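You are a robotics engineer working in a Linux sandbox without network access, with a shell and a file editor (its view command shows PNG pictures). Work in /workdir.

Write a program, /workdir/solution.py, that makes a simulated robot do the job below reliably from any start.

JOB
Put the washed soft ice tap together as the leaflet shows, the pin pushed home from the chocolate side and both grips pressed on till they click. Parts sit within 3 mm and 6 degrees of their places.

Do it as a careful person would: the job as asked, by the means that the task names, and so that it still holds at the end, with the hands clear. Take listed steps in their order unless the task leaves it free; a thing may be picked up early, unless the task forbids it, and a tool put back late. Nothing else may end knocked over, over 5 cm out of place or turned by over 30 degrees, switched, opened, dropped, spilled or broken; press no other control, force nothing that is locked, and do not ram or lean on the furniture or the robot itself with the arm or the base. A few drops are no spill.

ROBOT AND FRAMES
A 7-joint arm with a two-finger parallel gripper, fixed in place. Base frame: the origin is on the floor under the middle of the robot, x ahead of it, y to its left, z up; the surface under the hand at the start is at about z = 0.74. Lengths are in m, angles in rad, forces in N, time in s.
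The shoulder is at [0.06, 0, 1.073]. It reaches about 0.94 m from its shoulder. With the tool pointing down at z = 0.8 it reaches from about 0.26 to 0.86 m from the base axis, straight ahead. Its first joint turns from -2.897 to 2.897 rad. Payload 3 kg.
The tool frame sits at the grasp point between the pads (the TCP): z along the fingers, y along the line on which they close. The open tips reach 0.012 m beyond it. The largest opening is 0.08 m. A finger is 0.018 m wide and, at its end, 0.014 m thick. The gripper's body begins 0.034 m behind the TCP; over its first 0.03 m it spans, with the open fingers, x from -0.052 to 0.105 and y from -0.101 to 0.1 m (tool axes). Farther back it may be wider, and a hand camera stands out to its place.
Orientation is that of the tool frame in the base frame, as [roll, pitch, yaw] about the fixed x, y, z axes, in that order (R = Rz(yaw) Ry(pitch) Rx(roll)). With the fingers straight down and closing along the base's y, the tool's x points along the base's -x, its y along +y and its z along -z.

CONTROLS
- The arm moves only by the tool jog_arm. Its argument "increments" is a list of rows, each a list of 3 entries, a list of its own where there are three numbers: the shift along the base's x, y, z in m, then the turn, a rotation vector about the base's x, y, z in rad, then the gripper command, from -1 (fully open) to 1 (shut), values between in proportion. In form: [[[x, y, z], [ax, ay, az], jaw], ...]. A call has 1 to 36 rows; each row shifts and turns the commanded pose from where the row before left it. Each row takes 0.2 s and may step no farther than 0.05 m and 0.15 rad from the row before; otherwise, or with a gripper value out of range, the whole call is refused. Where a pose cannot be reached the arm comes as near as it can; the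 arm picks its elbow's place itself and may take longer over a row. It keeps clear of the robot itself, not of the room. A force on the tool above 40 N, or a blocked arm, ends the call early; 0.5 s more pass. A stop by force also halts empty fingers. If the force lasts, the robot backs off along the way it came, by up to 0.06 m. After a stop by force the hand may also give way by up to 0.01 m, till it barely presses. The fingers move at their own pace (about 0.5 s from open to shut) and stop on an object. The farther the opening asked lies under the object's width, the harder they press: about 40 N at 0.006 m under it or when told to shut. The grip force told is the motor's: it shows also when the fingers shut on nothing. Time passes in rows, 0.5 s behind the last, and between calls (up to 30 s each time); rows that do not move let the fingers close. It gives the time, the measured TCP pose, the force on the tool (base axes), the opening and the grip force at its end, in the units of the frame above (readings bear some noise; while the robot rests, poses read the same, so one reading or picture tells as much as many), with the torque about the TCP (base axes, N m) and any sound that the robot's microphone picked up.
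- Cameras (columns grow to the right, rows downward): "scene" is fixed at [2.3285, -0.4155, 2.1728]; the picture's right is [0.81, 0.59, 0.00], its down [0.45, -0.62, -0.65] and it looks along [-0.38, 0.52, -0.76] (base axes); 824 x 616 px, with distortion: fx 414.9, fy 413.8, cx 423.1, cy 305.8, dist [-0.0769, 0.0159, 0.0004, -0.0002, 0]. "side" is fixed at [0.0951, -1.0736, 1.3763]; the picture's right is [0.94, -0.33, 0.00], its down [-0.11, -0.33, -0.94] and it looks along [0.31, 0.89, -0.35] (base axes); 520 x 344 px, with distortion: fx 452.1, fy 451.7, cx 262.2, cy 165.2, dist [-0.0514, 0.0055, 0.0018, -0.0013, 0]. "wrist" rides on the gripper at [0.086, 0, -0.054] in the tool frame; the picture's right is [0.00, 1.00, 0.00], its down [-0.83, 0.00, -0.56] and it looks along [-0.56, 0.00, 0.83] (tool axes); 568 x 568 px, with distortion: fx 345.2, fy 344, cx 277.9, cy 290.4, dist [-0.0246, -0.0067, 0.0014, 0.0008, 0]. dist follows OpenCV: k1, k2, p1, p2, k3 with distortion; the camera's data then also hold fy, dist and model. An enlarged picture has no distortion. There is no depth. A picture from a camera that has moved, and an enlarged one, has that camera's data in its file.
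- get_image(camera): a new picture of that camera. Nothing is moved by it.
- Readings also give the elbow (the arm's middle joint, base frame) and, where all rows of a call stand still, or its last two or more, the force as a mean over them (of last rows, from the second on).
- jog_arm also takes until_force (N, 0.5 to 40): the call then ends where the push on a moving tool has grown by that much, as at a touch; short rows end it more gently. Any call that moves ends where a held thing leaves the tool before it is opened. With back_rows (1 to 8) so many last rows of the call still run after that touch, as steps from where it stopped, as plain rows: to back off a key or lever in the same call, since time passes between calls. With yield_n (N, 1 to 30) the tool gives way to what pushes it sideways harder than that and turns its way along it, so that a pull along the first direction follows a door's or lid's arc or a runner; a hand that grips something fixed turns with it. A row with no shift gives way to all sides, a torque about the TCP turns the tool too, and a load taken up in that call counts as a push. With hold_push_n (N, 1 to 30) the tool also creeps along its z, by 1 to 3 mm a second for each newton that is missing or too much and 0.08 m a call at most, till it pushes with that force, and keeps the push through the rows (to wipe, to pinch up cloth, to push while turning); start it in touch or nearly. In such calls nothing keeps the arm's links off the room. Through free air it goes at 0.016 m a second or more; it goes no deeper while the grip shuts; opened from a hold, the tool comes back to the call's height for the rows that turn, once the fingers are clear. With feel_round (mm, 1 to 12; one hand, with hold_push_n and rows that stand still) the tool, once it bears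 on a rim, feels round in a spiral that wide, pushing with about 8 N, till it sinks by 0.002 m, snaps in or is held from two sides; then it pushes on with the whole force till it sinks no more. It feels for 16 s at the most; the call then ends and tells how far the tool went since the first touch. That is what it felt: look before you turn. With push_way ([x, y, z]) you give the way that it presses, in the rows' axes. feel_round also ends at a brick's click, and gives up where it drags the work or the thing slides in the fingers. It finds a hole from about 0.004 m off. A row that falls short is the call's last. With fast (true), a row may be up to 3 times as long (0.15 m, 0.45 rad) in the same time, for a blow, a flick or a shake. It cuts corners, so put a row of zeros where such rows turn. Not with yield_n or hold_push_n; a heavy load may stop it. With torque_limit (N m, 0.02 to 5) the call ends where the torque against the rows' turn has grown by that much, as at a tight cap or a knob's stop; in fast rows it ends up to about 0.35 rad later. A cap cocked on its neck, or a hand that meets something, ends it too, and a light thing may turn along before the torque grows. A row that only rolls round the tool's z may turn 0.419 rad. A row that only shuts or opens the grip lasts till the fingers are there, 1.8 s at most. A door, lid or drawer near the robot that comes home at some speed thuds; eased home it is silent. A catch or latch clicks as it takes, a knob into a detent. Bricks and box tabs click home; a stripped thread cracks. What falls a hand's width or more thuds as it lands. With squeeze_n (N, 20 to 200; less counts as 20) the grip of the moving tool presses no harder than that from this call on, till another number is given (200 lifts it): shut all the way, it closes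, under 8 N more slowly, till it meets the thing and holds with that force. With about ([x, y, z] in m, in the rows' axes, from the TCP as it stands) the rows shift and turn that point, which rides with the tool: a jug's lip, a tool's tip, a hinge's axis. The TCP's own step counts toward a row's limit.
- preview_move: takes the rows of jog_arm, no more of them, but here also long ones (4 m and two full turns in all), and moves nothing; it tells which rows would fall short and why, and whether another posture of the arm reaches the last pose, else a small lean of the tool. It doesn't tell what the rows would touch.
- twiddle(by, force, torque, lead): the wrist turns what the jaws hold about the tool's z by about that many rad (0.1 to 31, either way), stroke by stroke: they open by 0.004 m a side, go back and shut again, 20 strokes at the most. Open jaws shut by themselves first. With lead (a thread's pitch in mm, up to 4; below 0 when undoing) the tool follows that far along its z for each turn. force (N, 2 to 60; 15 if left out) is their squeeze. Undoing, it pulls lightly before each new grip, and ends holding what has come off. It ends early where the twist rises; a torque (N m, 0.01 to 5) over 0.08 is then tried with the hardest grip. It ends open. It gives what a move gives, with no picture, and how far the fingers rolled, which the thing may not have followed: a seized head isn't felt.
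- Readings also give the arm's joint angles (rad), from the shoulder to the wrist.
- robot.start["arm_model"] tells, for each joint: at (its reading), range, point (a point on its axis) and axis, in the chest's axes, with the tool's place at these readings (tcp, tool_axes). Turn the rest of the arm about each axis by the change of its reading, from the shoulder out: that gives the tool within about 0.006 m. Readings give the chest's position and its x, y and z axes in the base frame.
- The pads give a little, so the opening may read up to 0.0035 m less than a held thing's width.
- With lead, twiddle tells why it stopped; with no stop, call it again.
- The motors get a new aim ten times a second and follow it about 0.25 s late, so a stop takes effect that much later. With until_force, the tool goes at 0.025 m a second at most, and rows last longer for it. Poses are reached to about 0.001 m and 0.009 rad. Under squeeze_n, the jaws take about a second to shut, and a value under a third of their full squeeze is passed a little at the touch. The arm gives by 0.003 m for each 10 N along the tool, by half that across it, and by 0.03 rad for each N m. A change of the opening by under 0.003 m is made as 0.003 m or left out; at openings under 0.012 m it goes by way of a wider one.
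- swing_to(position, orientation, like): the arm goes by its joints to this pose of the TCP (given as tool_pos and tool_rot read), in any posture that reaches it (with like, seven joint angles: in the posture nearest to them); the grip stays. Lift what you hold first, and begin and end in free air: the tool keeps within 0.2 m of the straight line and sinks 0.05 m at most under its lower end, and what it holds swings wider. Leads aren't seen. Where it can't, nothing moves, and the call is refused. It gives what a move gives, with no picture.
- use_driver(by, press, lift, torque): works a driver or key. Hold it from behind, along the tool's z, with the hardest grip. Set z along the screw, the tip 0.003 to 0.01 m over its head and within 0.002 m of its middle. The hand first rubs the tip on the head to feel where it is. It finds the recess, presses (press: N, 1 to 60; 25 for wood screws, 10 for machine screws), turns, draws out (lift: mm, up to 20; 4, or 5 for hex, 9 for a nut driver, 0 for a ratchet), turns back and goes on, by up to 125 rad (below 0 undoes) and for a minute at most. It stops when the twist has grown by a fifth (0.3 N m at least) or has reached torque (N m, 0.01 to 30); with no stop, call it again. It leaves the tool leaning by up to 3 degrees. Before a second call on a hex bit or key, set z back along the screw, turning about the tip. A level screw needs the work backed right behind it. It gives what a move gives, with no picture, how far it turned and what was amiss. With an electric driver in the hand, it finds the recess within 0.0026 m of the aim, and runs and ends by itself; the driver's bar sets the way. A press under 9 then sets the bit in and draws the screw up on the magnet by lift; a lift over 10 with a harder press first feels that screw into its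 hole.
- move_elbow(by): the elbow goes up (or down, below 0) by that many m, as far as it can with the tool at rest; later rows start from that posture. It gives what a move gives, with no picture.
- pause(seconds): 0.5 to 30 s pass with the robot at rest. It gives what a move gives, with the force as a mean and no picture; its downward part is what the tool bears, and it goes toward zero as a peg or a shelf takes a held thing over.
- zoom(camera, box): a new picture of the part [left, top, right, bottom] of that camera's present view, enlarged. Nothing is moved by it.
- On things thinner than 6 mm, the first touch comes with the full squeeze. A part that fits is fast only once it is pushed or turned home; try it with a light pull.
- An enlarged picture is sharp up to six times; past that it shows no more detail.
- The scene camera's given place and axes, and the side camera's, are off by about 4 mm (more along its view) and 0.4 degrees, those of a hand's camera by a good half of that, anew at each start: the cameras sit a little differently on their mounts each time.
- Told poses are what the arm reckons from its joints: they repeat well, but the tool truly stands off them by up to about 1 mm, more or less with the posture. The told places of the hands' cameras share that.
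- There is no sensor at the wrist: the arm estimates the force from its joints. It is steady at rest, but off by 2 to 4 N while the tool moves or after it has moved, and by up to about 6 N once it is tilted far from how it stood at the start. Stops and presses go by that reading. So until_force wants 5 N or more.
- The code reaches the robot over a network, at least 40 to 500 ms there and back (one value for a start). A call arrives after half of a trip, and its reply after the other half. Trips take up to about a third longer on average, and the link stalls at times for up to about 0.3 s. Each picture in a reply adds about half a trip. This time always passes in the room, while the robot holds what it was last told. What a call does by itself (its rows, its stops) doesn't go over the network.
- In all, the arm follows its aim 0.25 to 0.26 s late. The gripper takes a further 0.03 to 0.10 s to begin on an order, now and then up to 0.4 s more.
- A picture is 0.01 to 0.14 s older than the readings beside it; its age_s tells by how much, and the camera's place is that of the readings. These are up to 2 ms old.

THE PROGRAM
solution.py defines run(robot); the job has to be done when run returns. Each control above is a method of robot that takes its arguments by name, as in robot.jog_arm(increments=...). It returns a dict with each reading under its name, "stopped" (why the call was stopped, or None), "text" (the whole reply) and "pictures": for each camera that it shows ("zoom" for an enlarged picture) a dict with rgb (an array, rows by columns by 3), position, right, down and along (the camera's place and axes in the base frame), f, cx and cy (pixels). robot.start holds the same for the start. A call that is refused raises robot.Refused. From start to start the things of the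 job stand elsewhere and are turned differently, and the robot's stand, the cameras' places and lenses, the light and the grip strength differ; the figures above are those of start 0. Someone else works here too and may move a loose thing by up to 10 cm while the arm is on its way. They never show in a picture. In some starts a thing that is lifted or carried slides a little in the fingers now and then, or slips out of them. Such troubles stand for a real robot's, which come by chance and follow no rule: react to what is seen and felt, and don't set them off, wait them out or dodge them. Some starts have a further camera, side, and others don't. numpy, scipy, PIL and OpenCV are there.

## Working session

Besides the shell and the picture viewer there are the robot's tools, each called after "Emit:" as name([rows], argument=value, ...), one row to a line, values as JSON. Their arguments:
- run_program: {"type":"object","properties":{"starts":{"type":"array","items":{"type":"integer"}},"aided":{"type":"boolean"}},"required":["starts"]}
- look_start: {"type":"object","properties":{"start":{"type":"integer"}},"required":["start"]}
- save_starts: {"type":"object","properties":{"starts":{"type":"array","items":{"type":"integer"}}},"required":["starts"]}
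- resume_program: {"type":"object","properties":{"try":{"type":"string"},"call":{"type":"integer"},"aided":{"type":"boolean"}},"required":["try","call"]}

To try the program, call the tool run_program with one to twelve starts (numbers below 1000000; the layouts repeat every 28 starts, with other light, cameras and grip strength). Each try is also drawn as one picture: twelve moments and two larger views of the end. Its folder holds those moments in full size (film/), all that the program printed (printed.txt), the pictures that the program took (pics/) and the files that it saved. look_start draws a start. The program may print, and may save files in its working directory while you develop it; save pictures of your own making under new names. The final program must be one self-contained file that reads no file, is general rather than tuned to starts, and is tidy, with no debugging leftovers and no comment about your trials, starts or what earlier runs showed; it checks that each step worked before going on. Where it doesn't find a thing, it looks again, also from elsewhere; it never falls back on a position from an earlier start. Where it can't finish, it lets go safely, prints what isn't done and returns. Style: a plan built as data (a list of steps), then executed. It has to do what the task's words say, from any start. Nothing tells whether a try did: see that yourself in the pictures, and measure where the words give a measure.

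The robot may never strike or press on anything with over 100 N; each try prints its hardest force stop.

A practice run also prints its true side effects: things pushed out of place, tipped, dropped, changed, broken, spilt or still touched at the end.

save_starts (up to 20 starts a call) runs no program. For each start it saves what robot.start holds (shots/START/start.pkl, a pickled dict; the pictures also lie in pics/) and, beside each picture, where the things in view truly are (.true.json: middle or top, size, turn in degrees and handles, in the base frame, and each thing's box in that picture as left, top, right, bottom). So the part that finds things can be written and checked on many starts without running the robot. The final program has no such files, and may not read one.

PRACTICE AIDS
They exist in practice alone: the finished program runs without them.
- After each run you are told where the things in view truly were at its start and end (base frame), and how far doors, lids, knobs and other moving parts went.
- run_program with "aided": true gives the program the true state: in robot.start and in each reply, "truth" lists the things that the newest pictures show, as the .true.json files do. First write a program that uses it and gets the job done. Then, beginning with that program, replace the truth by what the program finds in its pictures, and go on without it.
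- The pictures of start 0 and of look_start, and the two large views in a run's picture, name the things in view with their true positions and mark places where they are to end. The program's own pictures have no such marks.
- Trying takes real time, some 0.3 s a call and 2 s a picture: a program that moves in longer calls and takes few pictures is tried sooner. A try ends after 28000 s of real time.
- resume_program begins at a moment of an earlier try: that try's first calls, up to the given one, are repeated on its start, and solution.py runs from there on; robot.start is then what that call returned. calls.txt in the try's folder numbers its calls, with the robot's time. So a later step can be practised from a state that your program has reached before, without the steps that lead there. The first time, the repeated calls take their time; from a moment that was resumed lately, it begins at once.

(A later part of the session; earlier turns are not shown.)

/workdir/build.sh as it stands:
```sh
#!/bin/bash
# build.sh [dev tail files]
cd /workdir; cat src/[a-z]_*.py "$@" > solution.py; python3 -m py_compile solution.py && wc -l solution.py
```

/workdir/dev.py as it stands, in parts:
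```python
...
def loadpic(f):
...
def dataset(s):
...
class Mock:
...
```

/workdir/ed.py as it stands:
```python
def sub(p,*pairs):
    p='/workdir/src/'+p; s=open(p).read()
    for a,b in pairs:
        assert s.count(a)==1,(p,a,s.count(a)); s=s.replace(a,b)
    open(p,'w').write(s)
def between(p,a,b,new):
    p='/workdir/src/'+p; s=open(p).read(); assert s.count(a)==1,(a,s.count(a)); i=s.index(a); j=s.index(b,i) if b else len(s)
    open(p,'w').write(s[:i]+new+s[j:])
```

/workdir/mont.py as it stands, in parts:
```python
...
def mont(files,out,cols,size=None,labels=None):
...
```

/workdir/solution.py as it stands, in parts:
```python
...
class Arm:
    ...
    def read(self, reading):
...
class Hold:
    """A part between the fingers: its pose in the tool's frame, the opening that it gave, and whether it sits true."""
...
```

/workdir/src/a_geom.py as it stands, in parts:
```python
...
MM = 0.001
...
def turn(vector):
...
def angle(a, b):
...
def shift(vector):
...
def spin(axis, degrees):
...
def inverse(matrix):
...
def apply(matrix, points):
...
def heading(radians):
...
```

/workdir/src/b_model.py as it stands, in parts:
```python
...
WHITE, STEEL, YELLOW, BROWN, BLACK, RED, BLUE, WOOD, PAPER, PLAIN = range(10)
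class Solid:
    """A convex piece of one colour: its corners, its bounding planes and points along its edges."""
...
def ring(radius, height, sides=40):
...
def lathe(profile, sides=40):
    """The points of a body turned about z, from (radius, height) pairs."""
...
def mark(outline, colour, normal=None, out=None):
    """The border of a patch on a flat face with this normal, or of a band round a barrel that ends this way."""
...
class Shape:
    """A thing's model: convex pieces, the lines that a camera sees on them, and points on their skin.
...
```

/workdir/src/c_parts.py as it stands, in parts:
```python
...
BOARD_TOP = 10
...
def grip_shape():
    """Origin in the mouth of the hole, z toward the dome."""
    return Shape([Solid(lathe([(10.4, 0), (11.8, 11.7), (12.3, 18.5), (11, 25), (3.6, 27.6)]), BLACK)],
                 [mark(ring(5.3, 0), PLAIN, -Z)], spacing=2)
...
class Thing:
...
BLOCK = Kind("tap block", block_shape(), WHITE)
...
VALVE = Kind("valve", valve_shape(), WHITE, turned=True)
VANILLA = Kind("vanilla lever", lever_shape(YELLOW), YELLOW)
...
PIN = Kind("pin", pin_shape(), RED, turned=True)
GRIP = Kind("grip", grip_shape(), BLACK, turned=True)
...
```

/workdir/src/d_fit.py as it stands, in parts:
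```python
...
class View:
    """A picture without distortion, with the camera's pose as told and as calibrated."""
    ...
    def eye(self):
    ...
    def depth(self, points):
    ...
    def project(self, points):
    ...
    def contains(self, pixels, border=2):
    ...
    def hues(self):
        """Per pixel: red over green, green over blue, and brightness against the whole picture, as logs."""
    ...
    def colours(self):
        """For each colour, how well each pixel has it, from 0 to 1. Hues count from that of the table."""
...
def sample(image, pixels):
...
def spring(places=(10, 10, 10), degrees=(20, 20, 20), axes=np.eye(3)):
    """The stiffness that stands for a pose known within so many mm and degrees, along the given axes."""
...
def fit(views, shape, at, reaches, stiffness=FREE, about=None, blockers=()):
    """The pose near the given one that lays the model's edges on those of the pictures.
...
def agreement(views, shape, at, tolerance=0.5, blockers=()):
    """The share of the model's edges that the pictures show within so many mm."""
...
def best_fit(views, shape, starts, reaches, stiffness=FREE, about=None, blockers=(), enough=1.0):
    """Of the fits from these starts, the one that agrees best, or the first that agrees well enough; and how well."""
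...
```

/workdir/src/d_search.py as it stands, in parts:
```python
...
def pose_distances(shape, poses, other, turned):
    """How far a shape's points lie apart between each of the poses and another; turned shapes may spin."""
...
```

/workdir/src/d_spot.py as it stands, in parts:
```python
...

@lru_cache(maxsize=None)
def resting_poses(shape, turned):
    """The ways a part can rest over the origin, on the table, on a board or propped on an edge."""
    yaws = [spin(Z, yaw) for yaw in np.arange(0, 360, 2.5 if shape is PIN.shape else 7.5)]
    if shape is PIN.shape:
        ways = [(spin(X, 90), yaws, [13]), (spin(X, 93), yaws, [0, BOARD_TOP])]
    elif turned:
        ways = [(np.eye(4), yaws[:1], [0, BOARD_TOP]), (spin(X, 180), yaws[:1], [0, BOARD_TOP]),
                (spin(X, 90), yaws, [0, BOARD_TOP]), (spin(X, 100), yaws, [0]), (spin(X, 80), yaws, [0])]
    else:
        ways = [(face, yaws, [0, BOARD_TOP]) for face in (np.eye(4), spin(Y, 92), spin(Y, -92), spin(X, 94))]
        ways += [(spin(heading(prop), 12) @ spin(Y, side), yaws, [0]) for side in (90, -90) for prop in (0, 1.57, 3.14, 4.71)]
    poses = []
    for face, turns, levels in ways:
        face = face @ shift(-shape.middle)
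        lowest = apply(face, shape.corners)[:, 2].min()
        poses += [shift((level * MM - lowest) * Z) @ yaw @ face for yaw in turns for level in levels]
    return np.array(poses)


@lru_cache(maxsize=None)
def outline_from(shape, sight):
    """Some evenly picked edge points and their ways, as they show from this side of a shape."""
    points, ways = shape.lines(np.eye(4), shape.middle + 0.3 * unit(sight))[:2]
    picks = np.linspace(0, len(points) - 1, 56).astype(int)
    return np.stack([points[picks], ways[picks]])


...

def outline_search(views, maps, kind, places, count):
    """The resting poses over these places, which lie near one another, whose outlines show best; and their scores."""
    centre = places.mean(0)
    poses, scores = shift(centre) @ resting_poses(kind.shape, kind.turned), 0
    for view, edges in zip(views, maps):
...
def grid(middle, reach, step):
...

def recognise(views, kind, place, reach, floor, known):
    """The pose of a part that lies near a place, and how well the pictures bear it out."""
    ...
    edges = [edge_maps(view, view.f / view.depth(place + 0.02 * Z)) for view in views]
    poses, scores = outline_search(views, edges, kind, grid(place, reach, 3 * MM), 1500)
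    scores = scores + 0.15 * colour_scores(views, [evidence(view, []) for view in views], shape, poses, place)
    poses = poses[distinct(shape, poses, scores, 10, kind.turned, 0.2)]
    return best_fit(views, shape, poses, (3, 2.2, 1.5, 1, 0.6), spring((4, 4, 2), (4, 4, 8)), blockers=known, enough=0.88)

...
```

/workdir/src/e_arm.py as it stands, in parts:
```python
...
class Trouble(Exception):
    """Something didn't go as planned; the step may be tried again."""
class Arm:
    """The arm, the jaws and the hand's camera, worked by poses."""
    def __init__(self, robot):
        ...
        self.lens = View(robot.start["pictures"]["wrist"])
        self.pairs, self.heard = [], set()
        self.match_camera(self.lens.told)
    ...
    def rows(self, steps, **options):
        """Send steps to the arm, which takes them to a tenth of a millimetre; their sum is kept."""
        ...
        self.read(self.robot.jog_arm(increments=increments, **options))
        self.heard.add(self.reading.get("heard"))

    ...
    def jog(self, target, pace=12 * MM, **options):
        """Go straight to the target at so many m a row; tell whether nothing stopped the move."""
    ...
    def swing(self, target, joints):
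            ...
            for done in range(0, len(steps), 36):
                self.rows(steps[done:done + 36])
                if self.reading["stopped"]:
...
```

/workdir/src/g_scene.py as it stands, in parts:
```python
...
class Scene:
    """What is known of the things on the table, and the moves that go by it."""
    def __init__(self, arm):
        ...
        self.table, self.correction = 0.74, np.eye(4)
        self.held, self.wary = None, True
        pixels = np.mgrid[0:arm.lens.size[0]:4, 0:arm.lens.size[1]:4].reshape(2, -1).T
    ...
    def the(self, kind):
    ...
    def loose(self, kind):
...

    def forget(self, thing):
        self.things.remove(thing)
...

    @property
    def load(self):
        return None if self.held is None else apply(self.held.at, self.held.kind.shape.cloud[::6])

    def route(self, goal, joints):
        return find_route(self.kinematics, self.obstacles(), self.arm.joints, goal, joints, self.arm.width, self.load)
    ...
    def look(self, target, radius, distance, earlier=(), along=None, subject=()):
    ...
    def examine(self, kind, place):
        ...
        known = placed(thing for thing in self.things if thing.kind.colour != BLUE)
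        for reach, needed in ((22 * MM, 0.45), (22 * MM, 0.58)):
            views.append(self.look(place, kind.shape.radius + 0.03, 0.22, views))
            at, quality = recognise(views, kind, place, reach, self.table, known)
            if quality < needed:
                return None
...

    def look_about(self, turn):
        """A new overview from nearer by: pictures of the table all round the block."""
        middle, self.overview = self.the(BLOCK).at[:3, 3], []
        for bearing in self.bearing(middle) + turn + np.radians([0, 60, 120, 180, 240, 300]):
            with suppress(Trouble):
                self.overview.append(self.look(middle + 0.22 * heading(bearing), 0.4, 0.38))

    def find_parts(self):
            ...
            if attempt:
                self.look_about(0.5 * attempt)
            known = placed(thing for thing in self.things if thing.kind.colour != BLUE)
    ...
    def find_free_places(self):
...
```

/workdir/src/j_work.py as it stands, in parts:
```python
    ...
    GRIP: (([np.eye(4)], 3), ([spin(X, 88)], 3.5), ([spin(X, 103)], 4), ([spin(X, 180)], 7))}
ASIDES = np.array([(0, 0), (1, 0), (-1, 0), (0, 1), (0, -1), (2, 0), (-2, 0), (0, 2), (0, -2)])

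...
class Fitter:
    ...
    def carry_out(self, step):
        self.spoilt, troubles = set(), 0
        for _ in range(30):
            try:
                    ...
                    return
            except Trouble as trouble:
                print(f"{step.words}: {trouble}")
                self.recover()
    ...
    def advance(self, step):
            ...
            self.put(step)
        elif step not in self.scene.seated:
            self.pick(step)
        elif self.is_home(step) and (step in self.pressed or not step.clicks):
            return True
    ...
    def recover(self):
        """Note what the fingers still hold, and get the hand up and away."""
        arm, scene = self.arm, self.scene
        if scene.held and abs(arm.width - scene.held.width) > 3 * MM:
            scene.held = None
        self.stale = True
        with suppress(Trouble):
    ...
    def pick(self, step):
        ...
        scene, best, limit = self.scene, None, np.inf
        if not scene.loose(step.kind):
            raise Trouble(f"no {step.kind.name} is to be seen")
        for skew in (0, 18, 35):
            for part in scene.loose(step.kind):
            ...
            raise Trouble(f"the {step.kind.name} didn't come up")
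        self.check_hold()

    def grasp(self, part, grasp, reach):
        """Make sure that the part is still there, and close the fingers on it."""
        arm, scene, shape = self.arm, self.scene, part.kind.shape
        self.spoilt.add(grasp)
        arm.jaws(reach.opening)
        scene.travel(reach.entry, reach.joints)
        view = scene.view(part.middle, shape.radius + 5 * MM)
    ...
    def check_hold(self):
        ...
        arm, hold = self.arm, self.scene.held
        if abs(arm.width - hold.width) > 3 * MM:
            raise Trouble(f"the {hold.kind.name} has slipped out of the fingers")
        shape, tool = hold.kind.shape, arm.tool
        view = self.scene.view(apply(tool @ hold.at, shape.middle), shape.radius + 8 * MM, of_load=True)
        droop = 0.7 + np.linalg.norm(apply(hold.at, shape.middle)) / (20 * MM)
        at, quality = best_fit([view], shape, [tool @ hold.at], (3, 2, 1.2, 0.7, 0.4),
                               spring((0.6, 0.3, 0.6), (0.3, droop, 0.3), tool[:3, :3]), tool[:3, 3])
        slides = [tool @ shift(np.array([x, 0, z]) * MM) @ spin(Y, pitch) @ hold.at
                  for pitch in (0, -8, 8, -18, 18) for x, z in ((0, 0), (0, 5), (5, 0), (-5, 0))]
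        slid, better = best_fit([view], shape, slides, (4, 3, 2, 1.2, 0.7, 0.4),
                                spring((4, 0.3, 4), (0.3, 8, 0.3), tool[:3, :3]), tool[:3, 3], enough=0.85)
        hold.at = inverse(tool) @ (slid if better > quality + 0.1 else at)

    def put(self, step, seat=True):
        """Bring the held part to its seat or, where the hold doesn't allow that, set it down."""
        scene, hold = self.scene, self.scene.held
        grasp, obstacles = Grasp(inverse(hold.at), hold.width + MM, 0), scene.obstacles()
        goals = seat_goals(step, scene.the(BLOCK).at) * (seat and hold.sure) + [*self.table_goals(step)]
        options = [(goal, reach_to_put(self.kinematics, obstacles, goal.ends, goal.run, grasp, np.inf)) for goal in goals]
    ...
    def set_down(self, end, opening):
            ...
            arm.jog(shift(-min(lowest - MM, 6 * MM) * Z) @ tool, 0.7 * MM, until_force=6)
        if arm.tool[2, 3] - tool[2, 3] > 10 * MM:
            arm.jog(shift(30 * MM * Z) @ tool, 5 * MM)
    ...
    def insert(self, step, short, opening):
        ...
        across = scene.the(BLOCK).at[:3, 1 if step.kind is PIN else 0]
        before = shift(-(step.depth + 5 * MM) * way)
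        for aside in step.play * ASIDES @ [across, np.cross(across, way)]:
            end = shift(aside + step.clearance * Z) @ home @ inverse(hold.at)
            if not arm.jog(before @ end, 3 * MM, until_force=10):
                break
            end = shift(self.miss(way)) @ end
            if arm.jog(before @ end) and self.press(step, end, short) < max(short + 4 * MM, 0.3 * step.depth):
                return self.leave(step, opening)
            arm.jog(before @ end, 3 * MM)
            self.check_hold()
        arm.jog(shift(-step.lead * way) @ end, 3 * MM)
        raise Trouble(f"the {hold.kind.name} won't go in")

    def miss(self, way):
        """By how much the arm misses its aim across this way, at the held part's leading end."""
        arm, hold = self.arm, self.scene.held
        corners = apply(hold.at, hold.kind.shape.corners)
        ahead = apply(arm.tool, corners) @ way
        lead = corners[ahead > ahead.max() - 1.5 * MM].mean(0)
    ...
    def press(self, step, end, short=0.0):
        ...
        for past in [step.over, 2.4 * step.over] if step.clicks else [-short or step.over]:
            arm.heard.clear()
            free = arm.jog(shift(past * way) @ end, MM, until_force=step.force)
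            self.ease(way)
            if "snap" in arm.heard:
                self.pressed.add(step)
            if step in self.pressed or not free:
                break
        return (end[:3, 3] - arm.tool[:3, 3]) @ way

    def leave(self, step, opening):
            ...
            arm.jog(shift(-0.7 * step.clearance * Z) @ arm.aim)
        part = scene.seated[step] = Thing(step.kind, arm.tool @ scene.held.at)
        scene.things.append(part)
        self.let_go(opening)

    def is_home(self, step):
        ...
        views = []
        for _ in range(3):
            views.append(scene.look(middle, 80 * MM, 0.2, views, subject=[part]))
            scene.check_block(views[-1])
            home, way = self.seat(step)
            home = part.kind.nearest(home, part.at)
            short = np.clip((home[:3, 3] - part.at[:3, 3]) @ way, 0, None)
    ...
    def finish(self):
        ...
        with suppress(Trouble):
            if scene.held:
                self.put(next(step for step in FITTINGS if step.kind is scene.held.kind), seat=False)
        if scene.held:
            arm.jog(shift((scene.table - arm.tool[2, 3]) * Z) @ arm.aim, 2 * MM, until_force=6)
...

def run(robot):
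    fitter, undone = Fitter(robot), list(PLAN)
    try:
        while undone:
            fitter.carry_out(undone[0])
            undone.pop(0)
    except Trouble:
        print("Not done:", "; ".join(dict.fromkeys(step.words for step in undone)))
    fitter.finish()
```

```bash
cd /workdir; cp -r src /tmp/src_bak4; cat > /tmp/e1.py <<'E'
import sys; sys.path.insert(0,'/workdir')
from ed import *
between('d_spot.py','@lru_cache(maxsize=None)\ndef resting_poses','@lru_cache(maxsize=None)\ndef outline_from','''@lru_cache(maxsize=None)
def resting_poses(kind, propped):
    """The ways a part can rest over the origin, on the table or on a board; or propped on something, anyhow."""
    yaws = [spin(Z, yaw) for yaw in np.arange(0, 360, 2.5 if kind is PIN else 15 if propped else 7.5)]
    levels = [0, BOARD_TOP]
    if propped:
        ways = [(spin(X, tilt) @ spin(Z, roll), yaws, [0]) for tilt in range(15, 180, 5 if kind is PIN else 15)
                for roll in np.arange(0, 359, 360 if kind.turned else 15 / np.sin(np.radians(tilt)))]
    elif kind is PIN:
        ways = [(spin(X, 90), yaws, [13]), (spin(X, 93), yaws, levels)]
    elif kind.turned:
        ways = [(np.eye(4), yaws[:1], levels), (spin(X, 180), yaws[:1], levels), (spin(X, 90), yaws, levels),
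                (spin(X, 100), yaws, [0]), (spin(X, 80), yaws, [0])]
        ways += [(spin(X, 161), yaws[::4], levels)] * (kind is GRIP)
    else:
        ways = [(face, yaws, levels) for face in (np.eye(4), spin(Y, 92), spin(Y, -92), spin(X, 94), spin(X, -121))]
        ways += [(spin(heading(prop), 12) @ spin(Y, side), yaws, [0])
                 for side in (90, -90) for prop in np.radians([0, 90, 180, 270])]
    poses = []
    for face, turns, heights in ways:
        face = face @ shift(-kind.shape.middle)
        lowest = apply(face, kind.shape.corners)[:, 2].min()
        poses += [shift((height * MM - lowest) * Z) @ yaw @ face for yaw in turns for height in heights]
    return np.array(poses)


''')
sub('d_spot.py',
('def outline_search(views, maps, kind, places, count):','def outline_search(views, maps, kind, places, count, propped=False):'),
('resting_poses(kind.shape, kind.turned), 0','resting_poses(kind, propped), 0'),
('def recognise(views, kind, place, reach, floor, known):','def recognise(views, kind, place, reach, floor, known, propped):'),
('grid(place, reach, 3 * MM), 1500)','grid(place, reach, 3 * MM), 1500, propped)'),
('''    return best_fit(views, shape, poses, (3, 2.2, 1.5, 1, 0.6), spring((4, 4, 2), (4, 4, 8)), blockers=known, enough=0.88)''',
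'''    stiffness = spring((4, 4, 4), (8, 8, 8)) if propped else spring((4, 4, 2), (4, 4, 8))
    return best_fit(views, shape, poses, (3, 2.2, 1.5, 1, 0.6), stiffness, blockers=known, enough=0.88)'''))
sub('g_scene.py',
('''        for reach, needed in ((22 * MM, 0.45), (22 * MM, 0.58)):
            views.append(self.look(place, kind.shape.radius + 0.03, 0.22, views))
            at, quality = recognise(views, kind, place, reach, self.table, known)
''','''        for needed in (0.45, 0.58):
            views.append(self.look(place, kind.shape.radius + 0.03, 0.22, views))
            at, quality = recognise(views, kind, place, 22 * MM, self.table, known, False)
            if 0.3 < quality < 0.75:
                other, better = recognise(views, kind, place, 22 * MM, self.table, known, True)
                if better > quality + 0.1:
                    at, quality = other, better - 0.08
'''),
('''    def look_about(self, turn):
        """A new overview from nearer by: pictures of the table all round the block."""
        middle, self.overview = self.the(BLOCK).at[:3, 3], []
        for bearing in self.bearing(middle) + turn + np.radians([0, 60, 120, 180, 240, 300]):
            with suppress(Trouble):
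                self.overview.append(self.look(middle + 0.22 * heading(bearing), 0.4, 0.38))
''','''    def look_about(self):
        """A new overview from nearer by: pictures of the table all round the block, each time from elsewhere."""
        middle, self.overview = self.the(BLOCK).at[:3, 3], []
        self.rounds += 1
        radius = (0.14, 0.22, 0.32)[self.rounds % 3]
        for bearing in self.bearing(middle) + 0.4 * self.rounds + np.radians([0, 60, 120, 180, 240, 300]):
            with suppress(Trouble):
                self.overview.append(self.look(middle + radius * heading(bearing), 0.4, 0.38))
'''),
('self.look_about(0.5 * attempt)','self.look_about()'),
('self.held, self.wary = None, True','self.held, self.wary, self.rounds = None, True, 0'),
('''    def forget(self, thing):''','''    def note_seated(self, step, at):
        self.seated[step] = Thing(step.kind, at)
        self.things.append(self.seated[step])

    def forget(self, thing):'''))
sub('e_arm.py',
('self.pairs, self.heard = [], set()','self.pairs, self.heard = [], ""'),
('self.heard.add(self.reading.get("heard"))','self.heard += self.reading.get("heard") or ""'),
('''    @property
    def force(self):
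        return np.array(self.reading["force"])
''','''    @property
    def empty(self):
        """Whether the jaws have shut on nothing."""
        return self.width < 2.5 * MM
'''),
('self.rows(steps[done:done + 36])','self.rows(steps[done:done + 36], until_force=15)'))
sub('j_work.py',
('''        self.spoilt, troubles = set(), 0
''','''        self.spoilt, self.fetched, troubles = set(), [], 0
'''),
('''            except Trouble as trouble:
                print''','''            except (Trouble, self.arm.robot.Refused) as trouble:
                print'''),
('''        arm, scene = self.arm, self.scene
        if scene.held and abs(arm.width - scene.held.width) > 3 * MM:
            scene.held = None
''','''        if self.arm.empty:
            self.scene.held = None
'''),
('''        if not scene.loose(step.kind):
            raise Trouble(f"no {step.kind.name} is to be seen")
''',''),
('''        elif step not in self.scene.seated:
            self.pick(step)
''','''        elif step not in self.scene.seated and self.scene.loose(step.kind):
            self.pick(step)
        elif step not in self.scene.seated:
            self.scene.note_seated(step, self.seat(step)[0])  # it lies nowhere else, so the seat is looked at next
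'''),
('''        if abs(arm.width - hold.width) > 3 * MM:
            raise Trouble(f"the {hold.kind.name} has slipped out of the fingers")
        shape, tool = hold.kind.shape, arm.tool
        view = self.scene.view(apply(tool @ hold.at, shape.middle), shape.radius + 8 * MM, of_load=True)
''','''        if arm.empty:
            raise Trouble(f"the {hold.kind.name} has slipped out of the fingers")
        shape, tool = hold.kind.shape, arm.tool
        view = self.scene.view(apply(tool @ hold.at, shape.middle), shape.radius + 10 * MM, of_load=True)
'''),
('''        slides = [tool @ shift(np.array([x, 0, z]) * MM) @ spin(Y, pitch) @ hold.at
                  for pitch in (0, -8, 8, -18, 18) for x, z in ((0, 0), (0, 5), (5, 0), (-5, 0))]
        slid, better = best_fit([view], shape, slides, (4, 3, 2, 1.2, 0.7, 0.4),
                                spring((4, 0.3, 4), (0.3, 8, 0.3), tool[:3, :3]), tool[:3, 3], enough=0.85)
        hold.at = inverse(tool) @ (slid if better > quality + 0.1 else at)
''','''        firm = abs(arm.width - hold.width) < MM
        roll = 0.3 if firm else 5
        slides = [tool @ shift(slide) @ spin(Y, pitch) @ hold.at for pitch in (0, -8, 8, -18, 18, -32, 32) for slide in SLIDES]
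        slid, better = best_fit([view], shape, slides if quality < 0.7 else slides[:1], (4, 3, 2, 1.2, 0.7, 0.4),
                                spring((4, 0.3, 4), (roll, 8, roll), tool[:3, :3]), tool[:3, 3], enough=0.85)
        if better > max(quality + 0.08, 0.55):
            at, quality = slid, better
        hold.at = inverse(tool) @ at
        hold.sure &= firm and quality > (0.66 if len(self.fetched) < 3 else 0.4)
'''),
('''ASIDES =''','''SLIDES = MM * np.array([(x, 0, z) for x, z in ((0, 0), (0, 5), (5, 0), (-5, 0), (0, -5), (0, 10), (7, 7), (-7, 7))])
ASIDES ='''),
('''                self.check_hold()
                if goal.short is None:
                    return self.set_down(reach.tool @ inverse(grasp.tool), reach.opening)
                return self.insert(step, goal.short, reach.opening)
''','''                self.check_hold()
                if pose_distances(hold.kind.shape, inverse(grasp.tool)[None], hold.at, hold.kind.turned)[0] < 6 * MM:
                    if goal.short is None:
                        self.set_down(reach.tool @ inverse(grasp.tool), reach.opening)
                    elif hold.sure:
                        self.insert(step, goal.short, reach.opening)
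                return
'''),
('''        """Bring the held part to its seat or, where the hold doesn't allow that, set it down."""''',
'''        """Bring the held part to its seat or, where the hold doesn't allow that, set it down; stop if it slides."""'''),
('arm.tool[2, 3] - tool[2, 3] > 10 * MM','arm.tool[2, 3] - tool[2, 3] > 15 * MM'),
('''            if not arm.jog(before @ end, 3 * MM, until_force=10):
                break
            end = shift(self.miss(way)) @ end
            if arm.jog(before @ end) and self.press(step, end, short) < max(short + 4 * MM, 0.3 * step.depth):
                return self.leave(step, opening)
            arm.jog(before @ end, 3 * MM)
            self.check_hold()
        arm.jog(shift(-step.lead * way) @ end, 3 * MM)
        raise Trouble(f"the {hold.kind.name} won't go in")
''','''            if not arm.jog(before @ end, 3 * MM, until_force=10):
                break
            end = shift(self.miss(way)) @ end
            if arm.jog(before @ end):
                left = self.press(step, end, short)
                if arm.empty or step in self.pressed or -OVERRUN < left < max(short + 4 * MM, 0.3 * step.depth):
                    return self.leave(step, opening)
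            arm.jog(before @ end, 3 * MM)
            self.check_hold()
            if not hold.sure:
                break
        arm.jog(shift(-step.lead * way) @ end, 3 * MM)
        hold.sure = False
        raise Trouble(f"the {hold.kind.name} won't go in")
'''),
('''        before = shift(-(step.depth + 5 * MM) * way)
''','''        before = shift(-(step.depth + 5 * MM) * way)
        self.pressed.discard(step)
'''),
('''            arm.heard.clear()
''','''            arm.heard = ""
'''),
('''            if "snap" in arm.heard:
                self.pressed.add(step)
            if step in self.pressed or not free:
                break
        return (end[:3, 3] - arm.tool[:3, 3]) @ way
''','''            left = (end[:3, 3] - arm.tool[:3, 3]) @ way
            if step.clicks and "snap" in arm.heard:
                self.pressed.add(step)
            if step in self.pressed or not free or left < -OVERRUN:
                break
        return left
'''),
('''SLIDES = ''','''OVERRUN = 5 * MM  # a part that goes so far past home has missed its seat
SLIDES = '''),
('''        part = scene.seated[step] = Thing(step.kind, arm.tool @ scene.held.at)
        scene.things.append(part)
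''','''        scene.note_seated(step, arm.tool @ scene.held.at)
'''),
('''            if scene.held:
                self.put(next(step for step in FITTINGS if step.kind is scene.held.kind), seat=False)
''','''            for _ in range(3):
                if scene.held:
                    scene.held.sure = False
                    self.put(next(step for step in FITTINGS if step.kind is scene.held.kind))
'''),
('def put(self, step, seat=True):','def put(self, step):'),
('* (seat and hold.sure)','* hold.sure'))
between('j_work.py','def run(robot):',None,'''def run(robot):
    fitter, done = Fitter(robot), []
    for step in PLAN:
        try:
            fitter.carry_out(step)
        except Trouble:
            print("Not done:", "; ".join(other.words for other in FITTINGS if other is step or other not in done))
            break
        done.append(step)
    fitter.finish()
''')
E
python3 /tmp/e1.py; grep -n "\.force\b" src/*.py; cat > t32.py <<'E'
from dev import *
P='runs/022_start18/pics/'
w=View(loadpic(P+'000_wrist.png')); 
tint=[np.median(h[200:500,150:400]) for h in w.hues[:2]]; print(tint)
def V(n):
    v=View(loadpic(P+n+'.png'),tint); return v
for ns in (['337_zoom'],['337_zoom','339_zoom'],['360_zoom'],['360_zoom','362_zoom']):
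    vs=[V(n) for n in ns]
    for pr in (False,True):
        t=time.time(); at,q=recognise(vs,GRIP,np.array([.297,.587,0]),22*MM,0.7395,[],pr); print(ns,pr,round(q,2),apply(at,GRIP.shape.middle)*1000,np.degrees(angle(at[:3,2],Z)).round(),round(time.time()-t,1))
for k in (VALVE,VANILLA,PIN,GRIP):
    for pr in (False,True):
        t=time.time(); at,q=recognise(vs,k,np.array([.297,.587,0]),22*MM,0.7395,[],pr); print(k.name,len(resting_poses(k,pr)),round(q,2),round(time.time()-t,1))
E
python3 t32.py
```

```text
src/j_work.py:334:            free = arm.jog(shift(past * way) @ end, MM, until_force=step.force)
[np.float32(0.20974278), np.float32(0.3170221)]
['337_zoom'] False 0.86 [291.9  588.41 753.52] 150.0 0.3
['337_zoom'] True 0.89 [292.16 588.81 753.09] 149.0 0.1
['337_zoom', '339_zoom'] False 0.7 [293.75 589.43 749.72] 152.0 0.4
['337_zoom', '339_zoom'] True 0.73 [293.47 589.61 749.54] 149.0 0.4
['360_zoom'] False 0.84 [294.2  585.58 753.72] 156.0 0.2
['360_zoom'] True 0.95 [294.55 587.28 753.18] 151.0 0.1
['360_zoom', '362_zoom'] False 0.51 [296.36 591.98 753.16] 154.0 0.4
['360_zoom', '362_zoom'] True 0.64 [296.44 592.17 753.5 ] 149.0 0.4
valve 196 0.17 0.5
valve 264 0.24 0.5
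vanilla lever 864 0.22 0.7
vanilla lever 4464 0.26 1.6
pin 432 0.13 0.4
pin 4752 0.34 1.6
grip 220 0.51 0.4
grip 264 0.64 0.3
```

```bash
cd /workdir; sed -i 's/spin(X, 161)/spin(X, 151)/' src/d_spot.py; cat > t33.py <<'E'
from dev import *
P='runs/022_start18/pics/'
tint=[0.21,0.317]
def V(n): return View(loadpic(P+n+'.png'),tint)
C=[(V('292_zoom'),(.2571,.6343)),(V('287_zoom'),(.2571,.6343)),(V('289_zoom'),(.2571,.6343)),(V('337_zoom'),(.294,.589)),(V('339_zoom'),(.294,.589)),(V('360_zoom'),(.294,.589)),(V('234_zoom'),(.1828,.7192))]
A=[recognise([v],GRIP,np.r_[p,0],10*MM,0.7395,[],False)[0] for v,p in C]
for top in ([(11,25),(3.6,27.6)],[(11,25),(6,27.6)],[(11,24.6),(6,27.4),(0.5,28)],[(11,25),(6,28)],[(11,24.5),(6,27.6)]):
    s=Shape([Solid(lathe([(10.4, 0), (11.8, 11.7), (12.3, 18.5), *top]), BLACK)],[mark(ring(5.3, 0), PLAIN, -Z)], spacing=2)
    q=[]
    for (v,p),a in zip(C,A):
        at=fit([v],s,a,(1.5,1,0.6,0.4,0.3),spring((4,4,4),(5,5,5))); q.append(agreement([v],s,at,0.2))
    print(top,np.array(q),np.mean(q).round(3))
E
python3 t33.py
```

```text
[(11, 25), (3.6, 27.6)] [0.74 0.79 0.93 0.84 0.81 0.74 0.  ] 0.691
[(11, 25), (6, 27.6)] [0.78 0.81 0.87 0.84 0.81 0.75 0.  ] 0.694
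[(11, 24.6), (6, 27.4), (0.5, 28)] [0.9  0.84 0.83 0.85 0.82 0.74 0.  ] 0.709
[(11, 25), (6, 28)] [0.83 0.88 0.85 0.84 0.81 0.74 0.  ] 0.707
[(11, 24.5), (6, 27.6)] [0.93 0.85 0.84 0.85 0.8  0.74 0.  ] 0.717
```

```bash
cd /workdir; sed -i 's/(12.3, 18.5), (11, 25), (3.6, 27.6)/(12.3, 18.5), (11, 24.5), (6, 27.6)/' src/c_parts.py; cat > t34.py <<'E'
from dev import *
ims=[]
for s in (0,2,4,6,8,9,11,13,16,17,18,1):
    D=dataset(s); m=Mock(s); arm=Arm(m); sc=Scene(arm); sc.things=D['things']; sc.overview=D['over']; sc.table=sc.the(BLOCK).at[2,3]
    sc.free_places=sc.find_free_places()
    # ortho mosaic
    n=400; b=sc.bearing(sc.the(BLOCK).middle); R=turn(b*Z)
    g=np.stack(np.meshgrid(np.linspace(0.55,-0.55,n),np.linspace(1.05,0.1,n)),-1)[...,::-1]; G=np.concatenate([g,np.zeros((n,n,1))],-1)@R.T+(0.06,0,sc.table)
    im=np.zeros((n,n,3),np.uint8)
    for v in sc.overview[::-1]:
        px=v.project(G); ok=v.contains(px)&(v.depth(G)>0); im[ok]=sample(v.rgb,px)[ok][:,::-1]
    def U(p):
        l=(p-(0.06,0,0))@R; return (int((0.55-l[1])/1.1*n),int((1.05-l[0])/0.95*n))
    for p,sh in sc.free_places: cv2.circle(im,U(p),2,(0,255,0),-1)
    cv2.circle(im,U(sc.free_place()),int(0.065/1.1*n),(0,0,255),1); cv2.putText(im,str(s),(5,20),0,0.7,(0,255,0),2); ims.append(im)
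mont(ims,'v/a.png',4)
E
python3 t34.py
```

```text
(no output)
```

View /workdir/v/a.png

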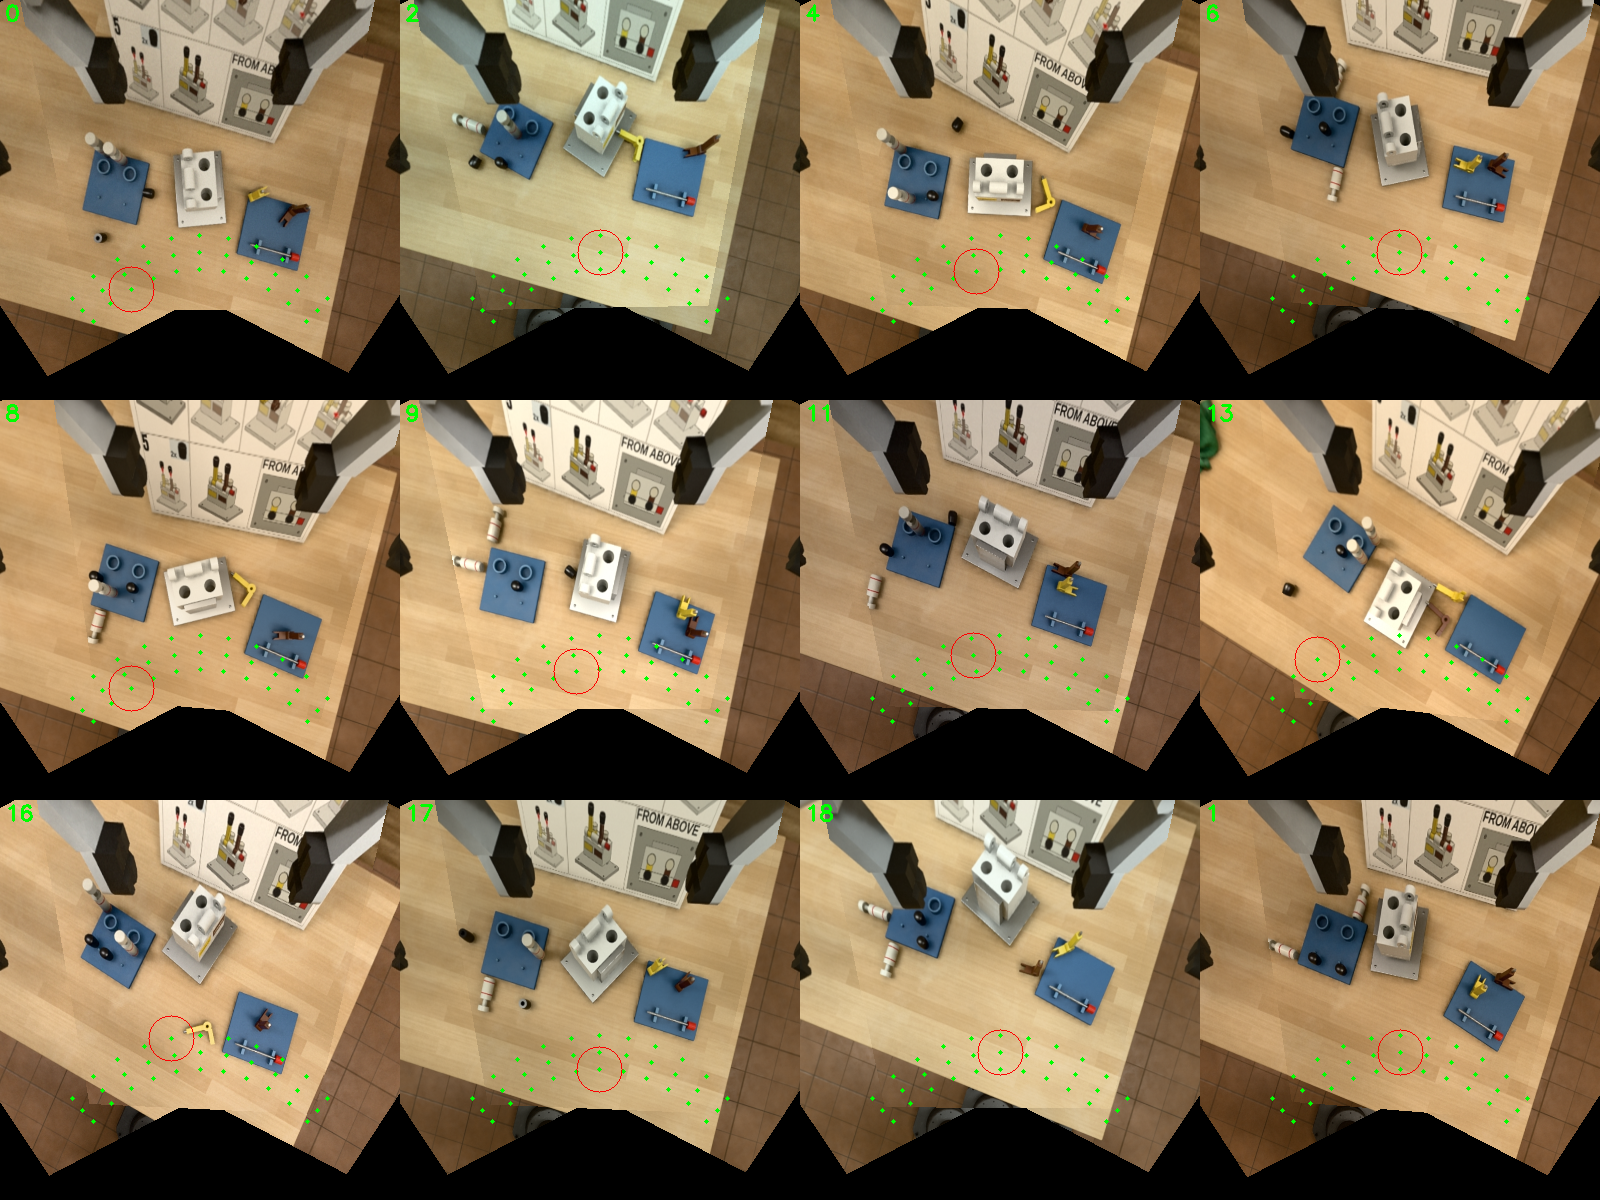

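```bash
cd /workdir; cat > /tmp/e2.py <<'E'
import sys; sys.path.insert(0,'/workdir')
from ed import *
between('g_scene.py','    def find_free_places','    def free_place','''    def find_free_places(self):
        """Places near the robot, rated by the bare table that the overview shows round them and toward its near edge."""
        places, foot = [], self.kinematics.shoulder * (1, 1, 0) + self.table * Z
        for reach, offset in itertools.product((0.41, 0.45, 0.49, 0.53), np.linspace(-0.8, 0.8, 11)):
            outward, shares = heading(self.bearing(self.the(BLOCK).middle) + offset), [0]
            patch = grid(foot + (reach - 0.035) * outward, 0.1, 0.01)
            for view in self.overview:
                pixels = view.project(patch)
                shares.append(np.mean(sample(view.colours[WOOD], pixels[None])[0] * view.contains(pixels)))
            places.append((foot + reach * outward, 2.5 * max(shares) - 0.3 * abs(offset) - abs(reach - 0.47)))
        return places

''')
E
python3 /tmp/e2.py; python3 t34.py; python3 -c "
import cv2; a=cv2.imread('/workdir/v/a.png'); cv2.imwrite('/workdir/v/a.png',cv2.resize(a,None,fx=.7,fy=.7,interpolation=cv2.INTER_AREA))"
```

```text
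(no output)
```

View /workdir/v/a.png

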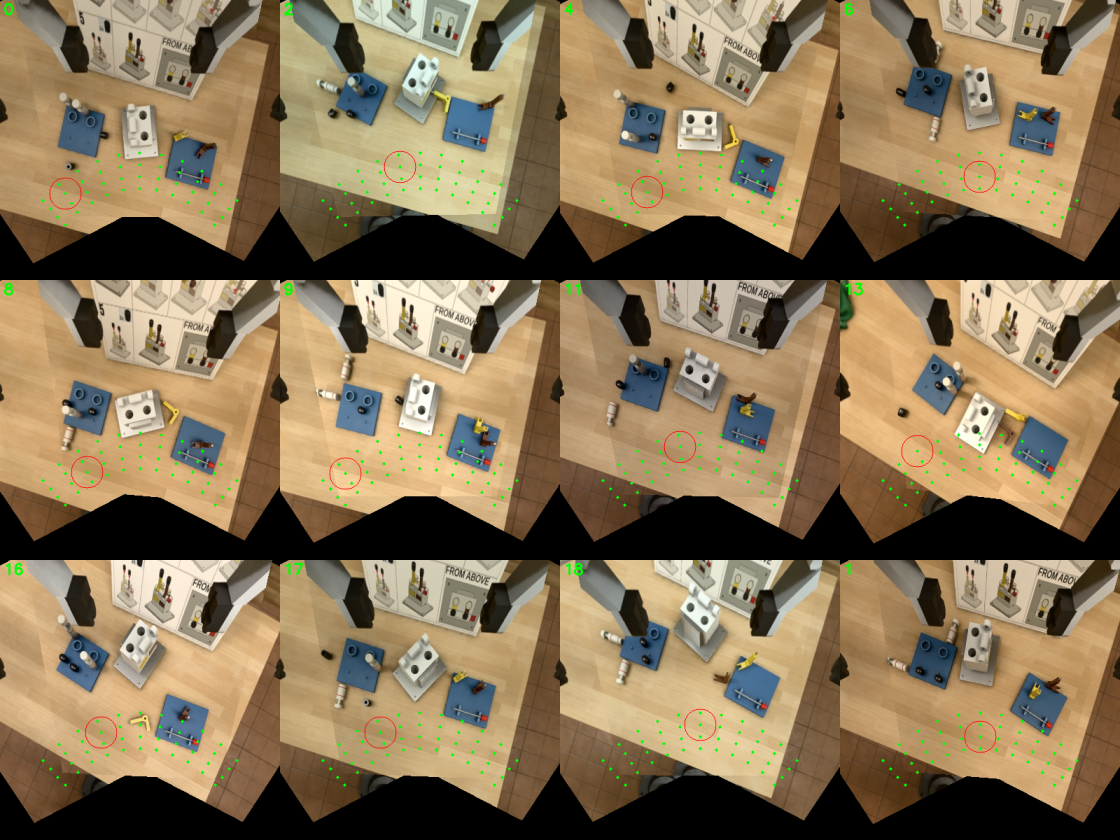

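```bash
cd /workdir
./build.sh tail_spy.py tail_dev.py; python3 -c "import ast;ast.parse(open('solution.py').read())"; timeout 300 python3 t22.py 4 | tail -12 | cut -c1-160
```

```text
2212 solution.py
Traceback (most recent call last):
  File "/workdir/t22.py", line 50, in <module>
    k=KINDS[t['name']]; sc.things.append(Thing(k,recognise(vs,k,np.array(t['centre']),0.006,sc.table,known)[0]))
                                                 ~~~~~~~~~^^^^^^^^^^^^^^^^^^^^^^^^^^^^^^^^^^^^^^^^^^^^^^^^^
TypeError: recognise() missing 1 required positional argument: 'propped'
```

```bash
cd /workdir; sed -i 's/0.006,sc.table,known)/0.006,sc.table,known,False)/' t22.py t23.py t29.py; timeout 300 python3 t22.py 4 | tail -12 | cut -c1-160
```

```text
4: awk0.9 1s | valve [0.0+0.0 l0 seat l0] 1s | valve [0.0+0.0 l0 seat l0] 0s | vanil [1.1+0.2 l15 table l15 t92] [0.7+1.0 l47 table l45 t0] [0.0+0.0 l0 seat l0]
```

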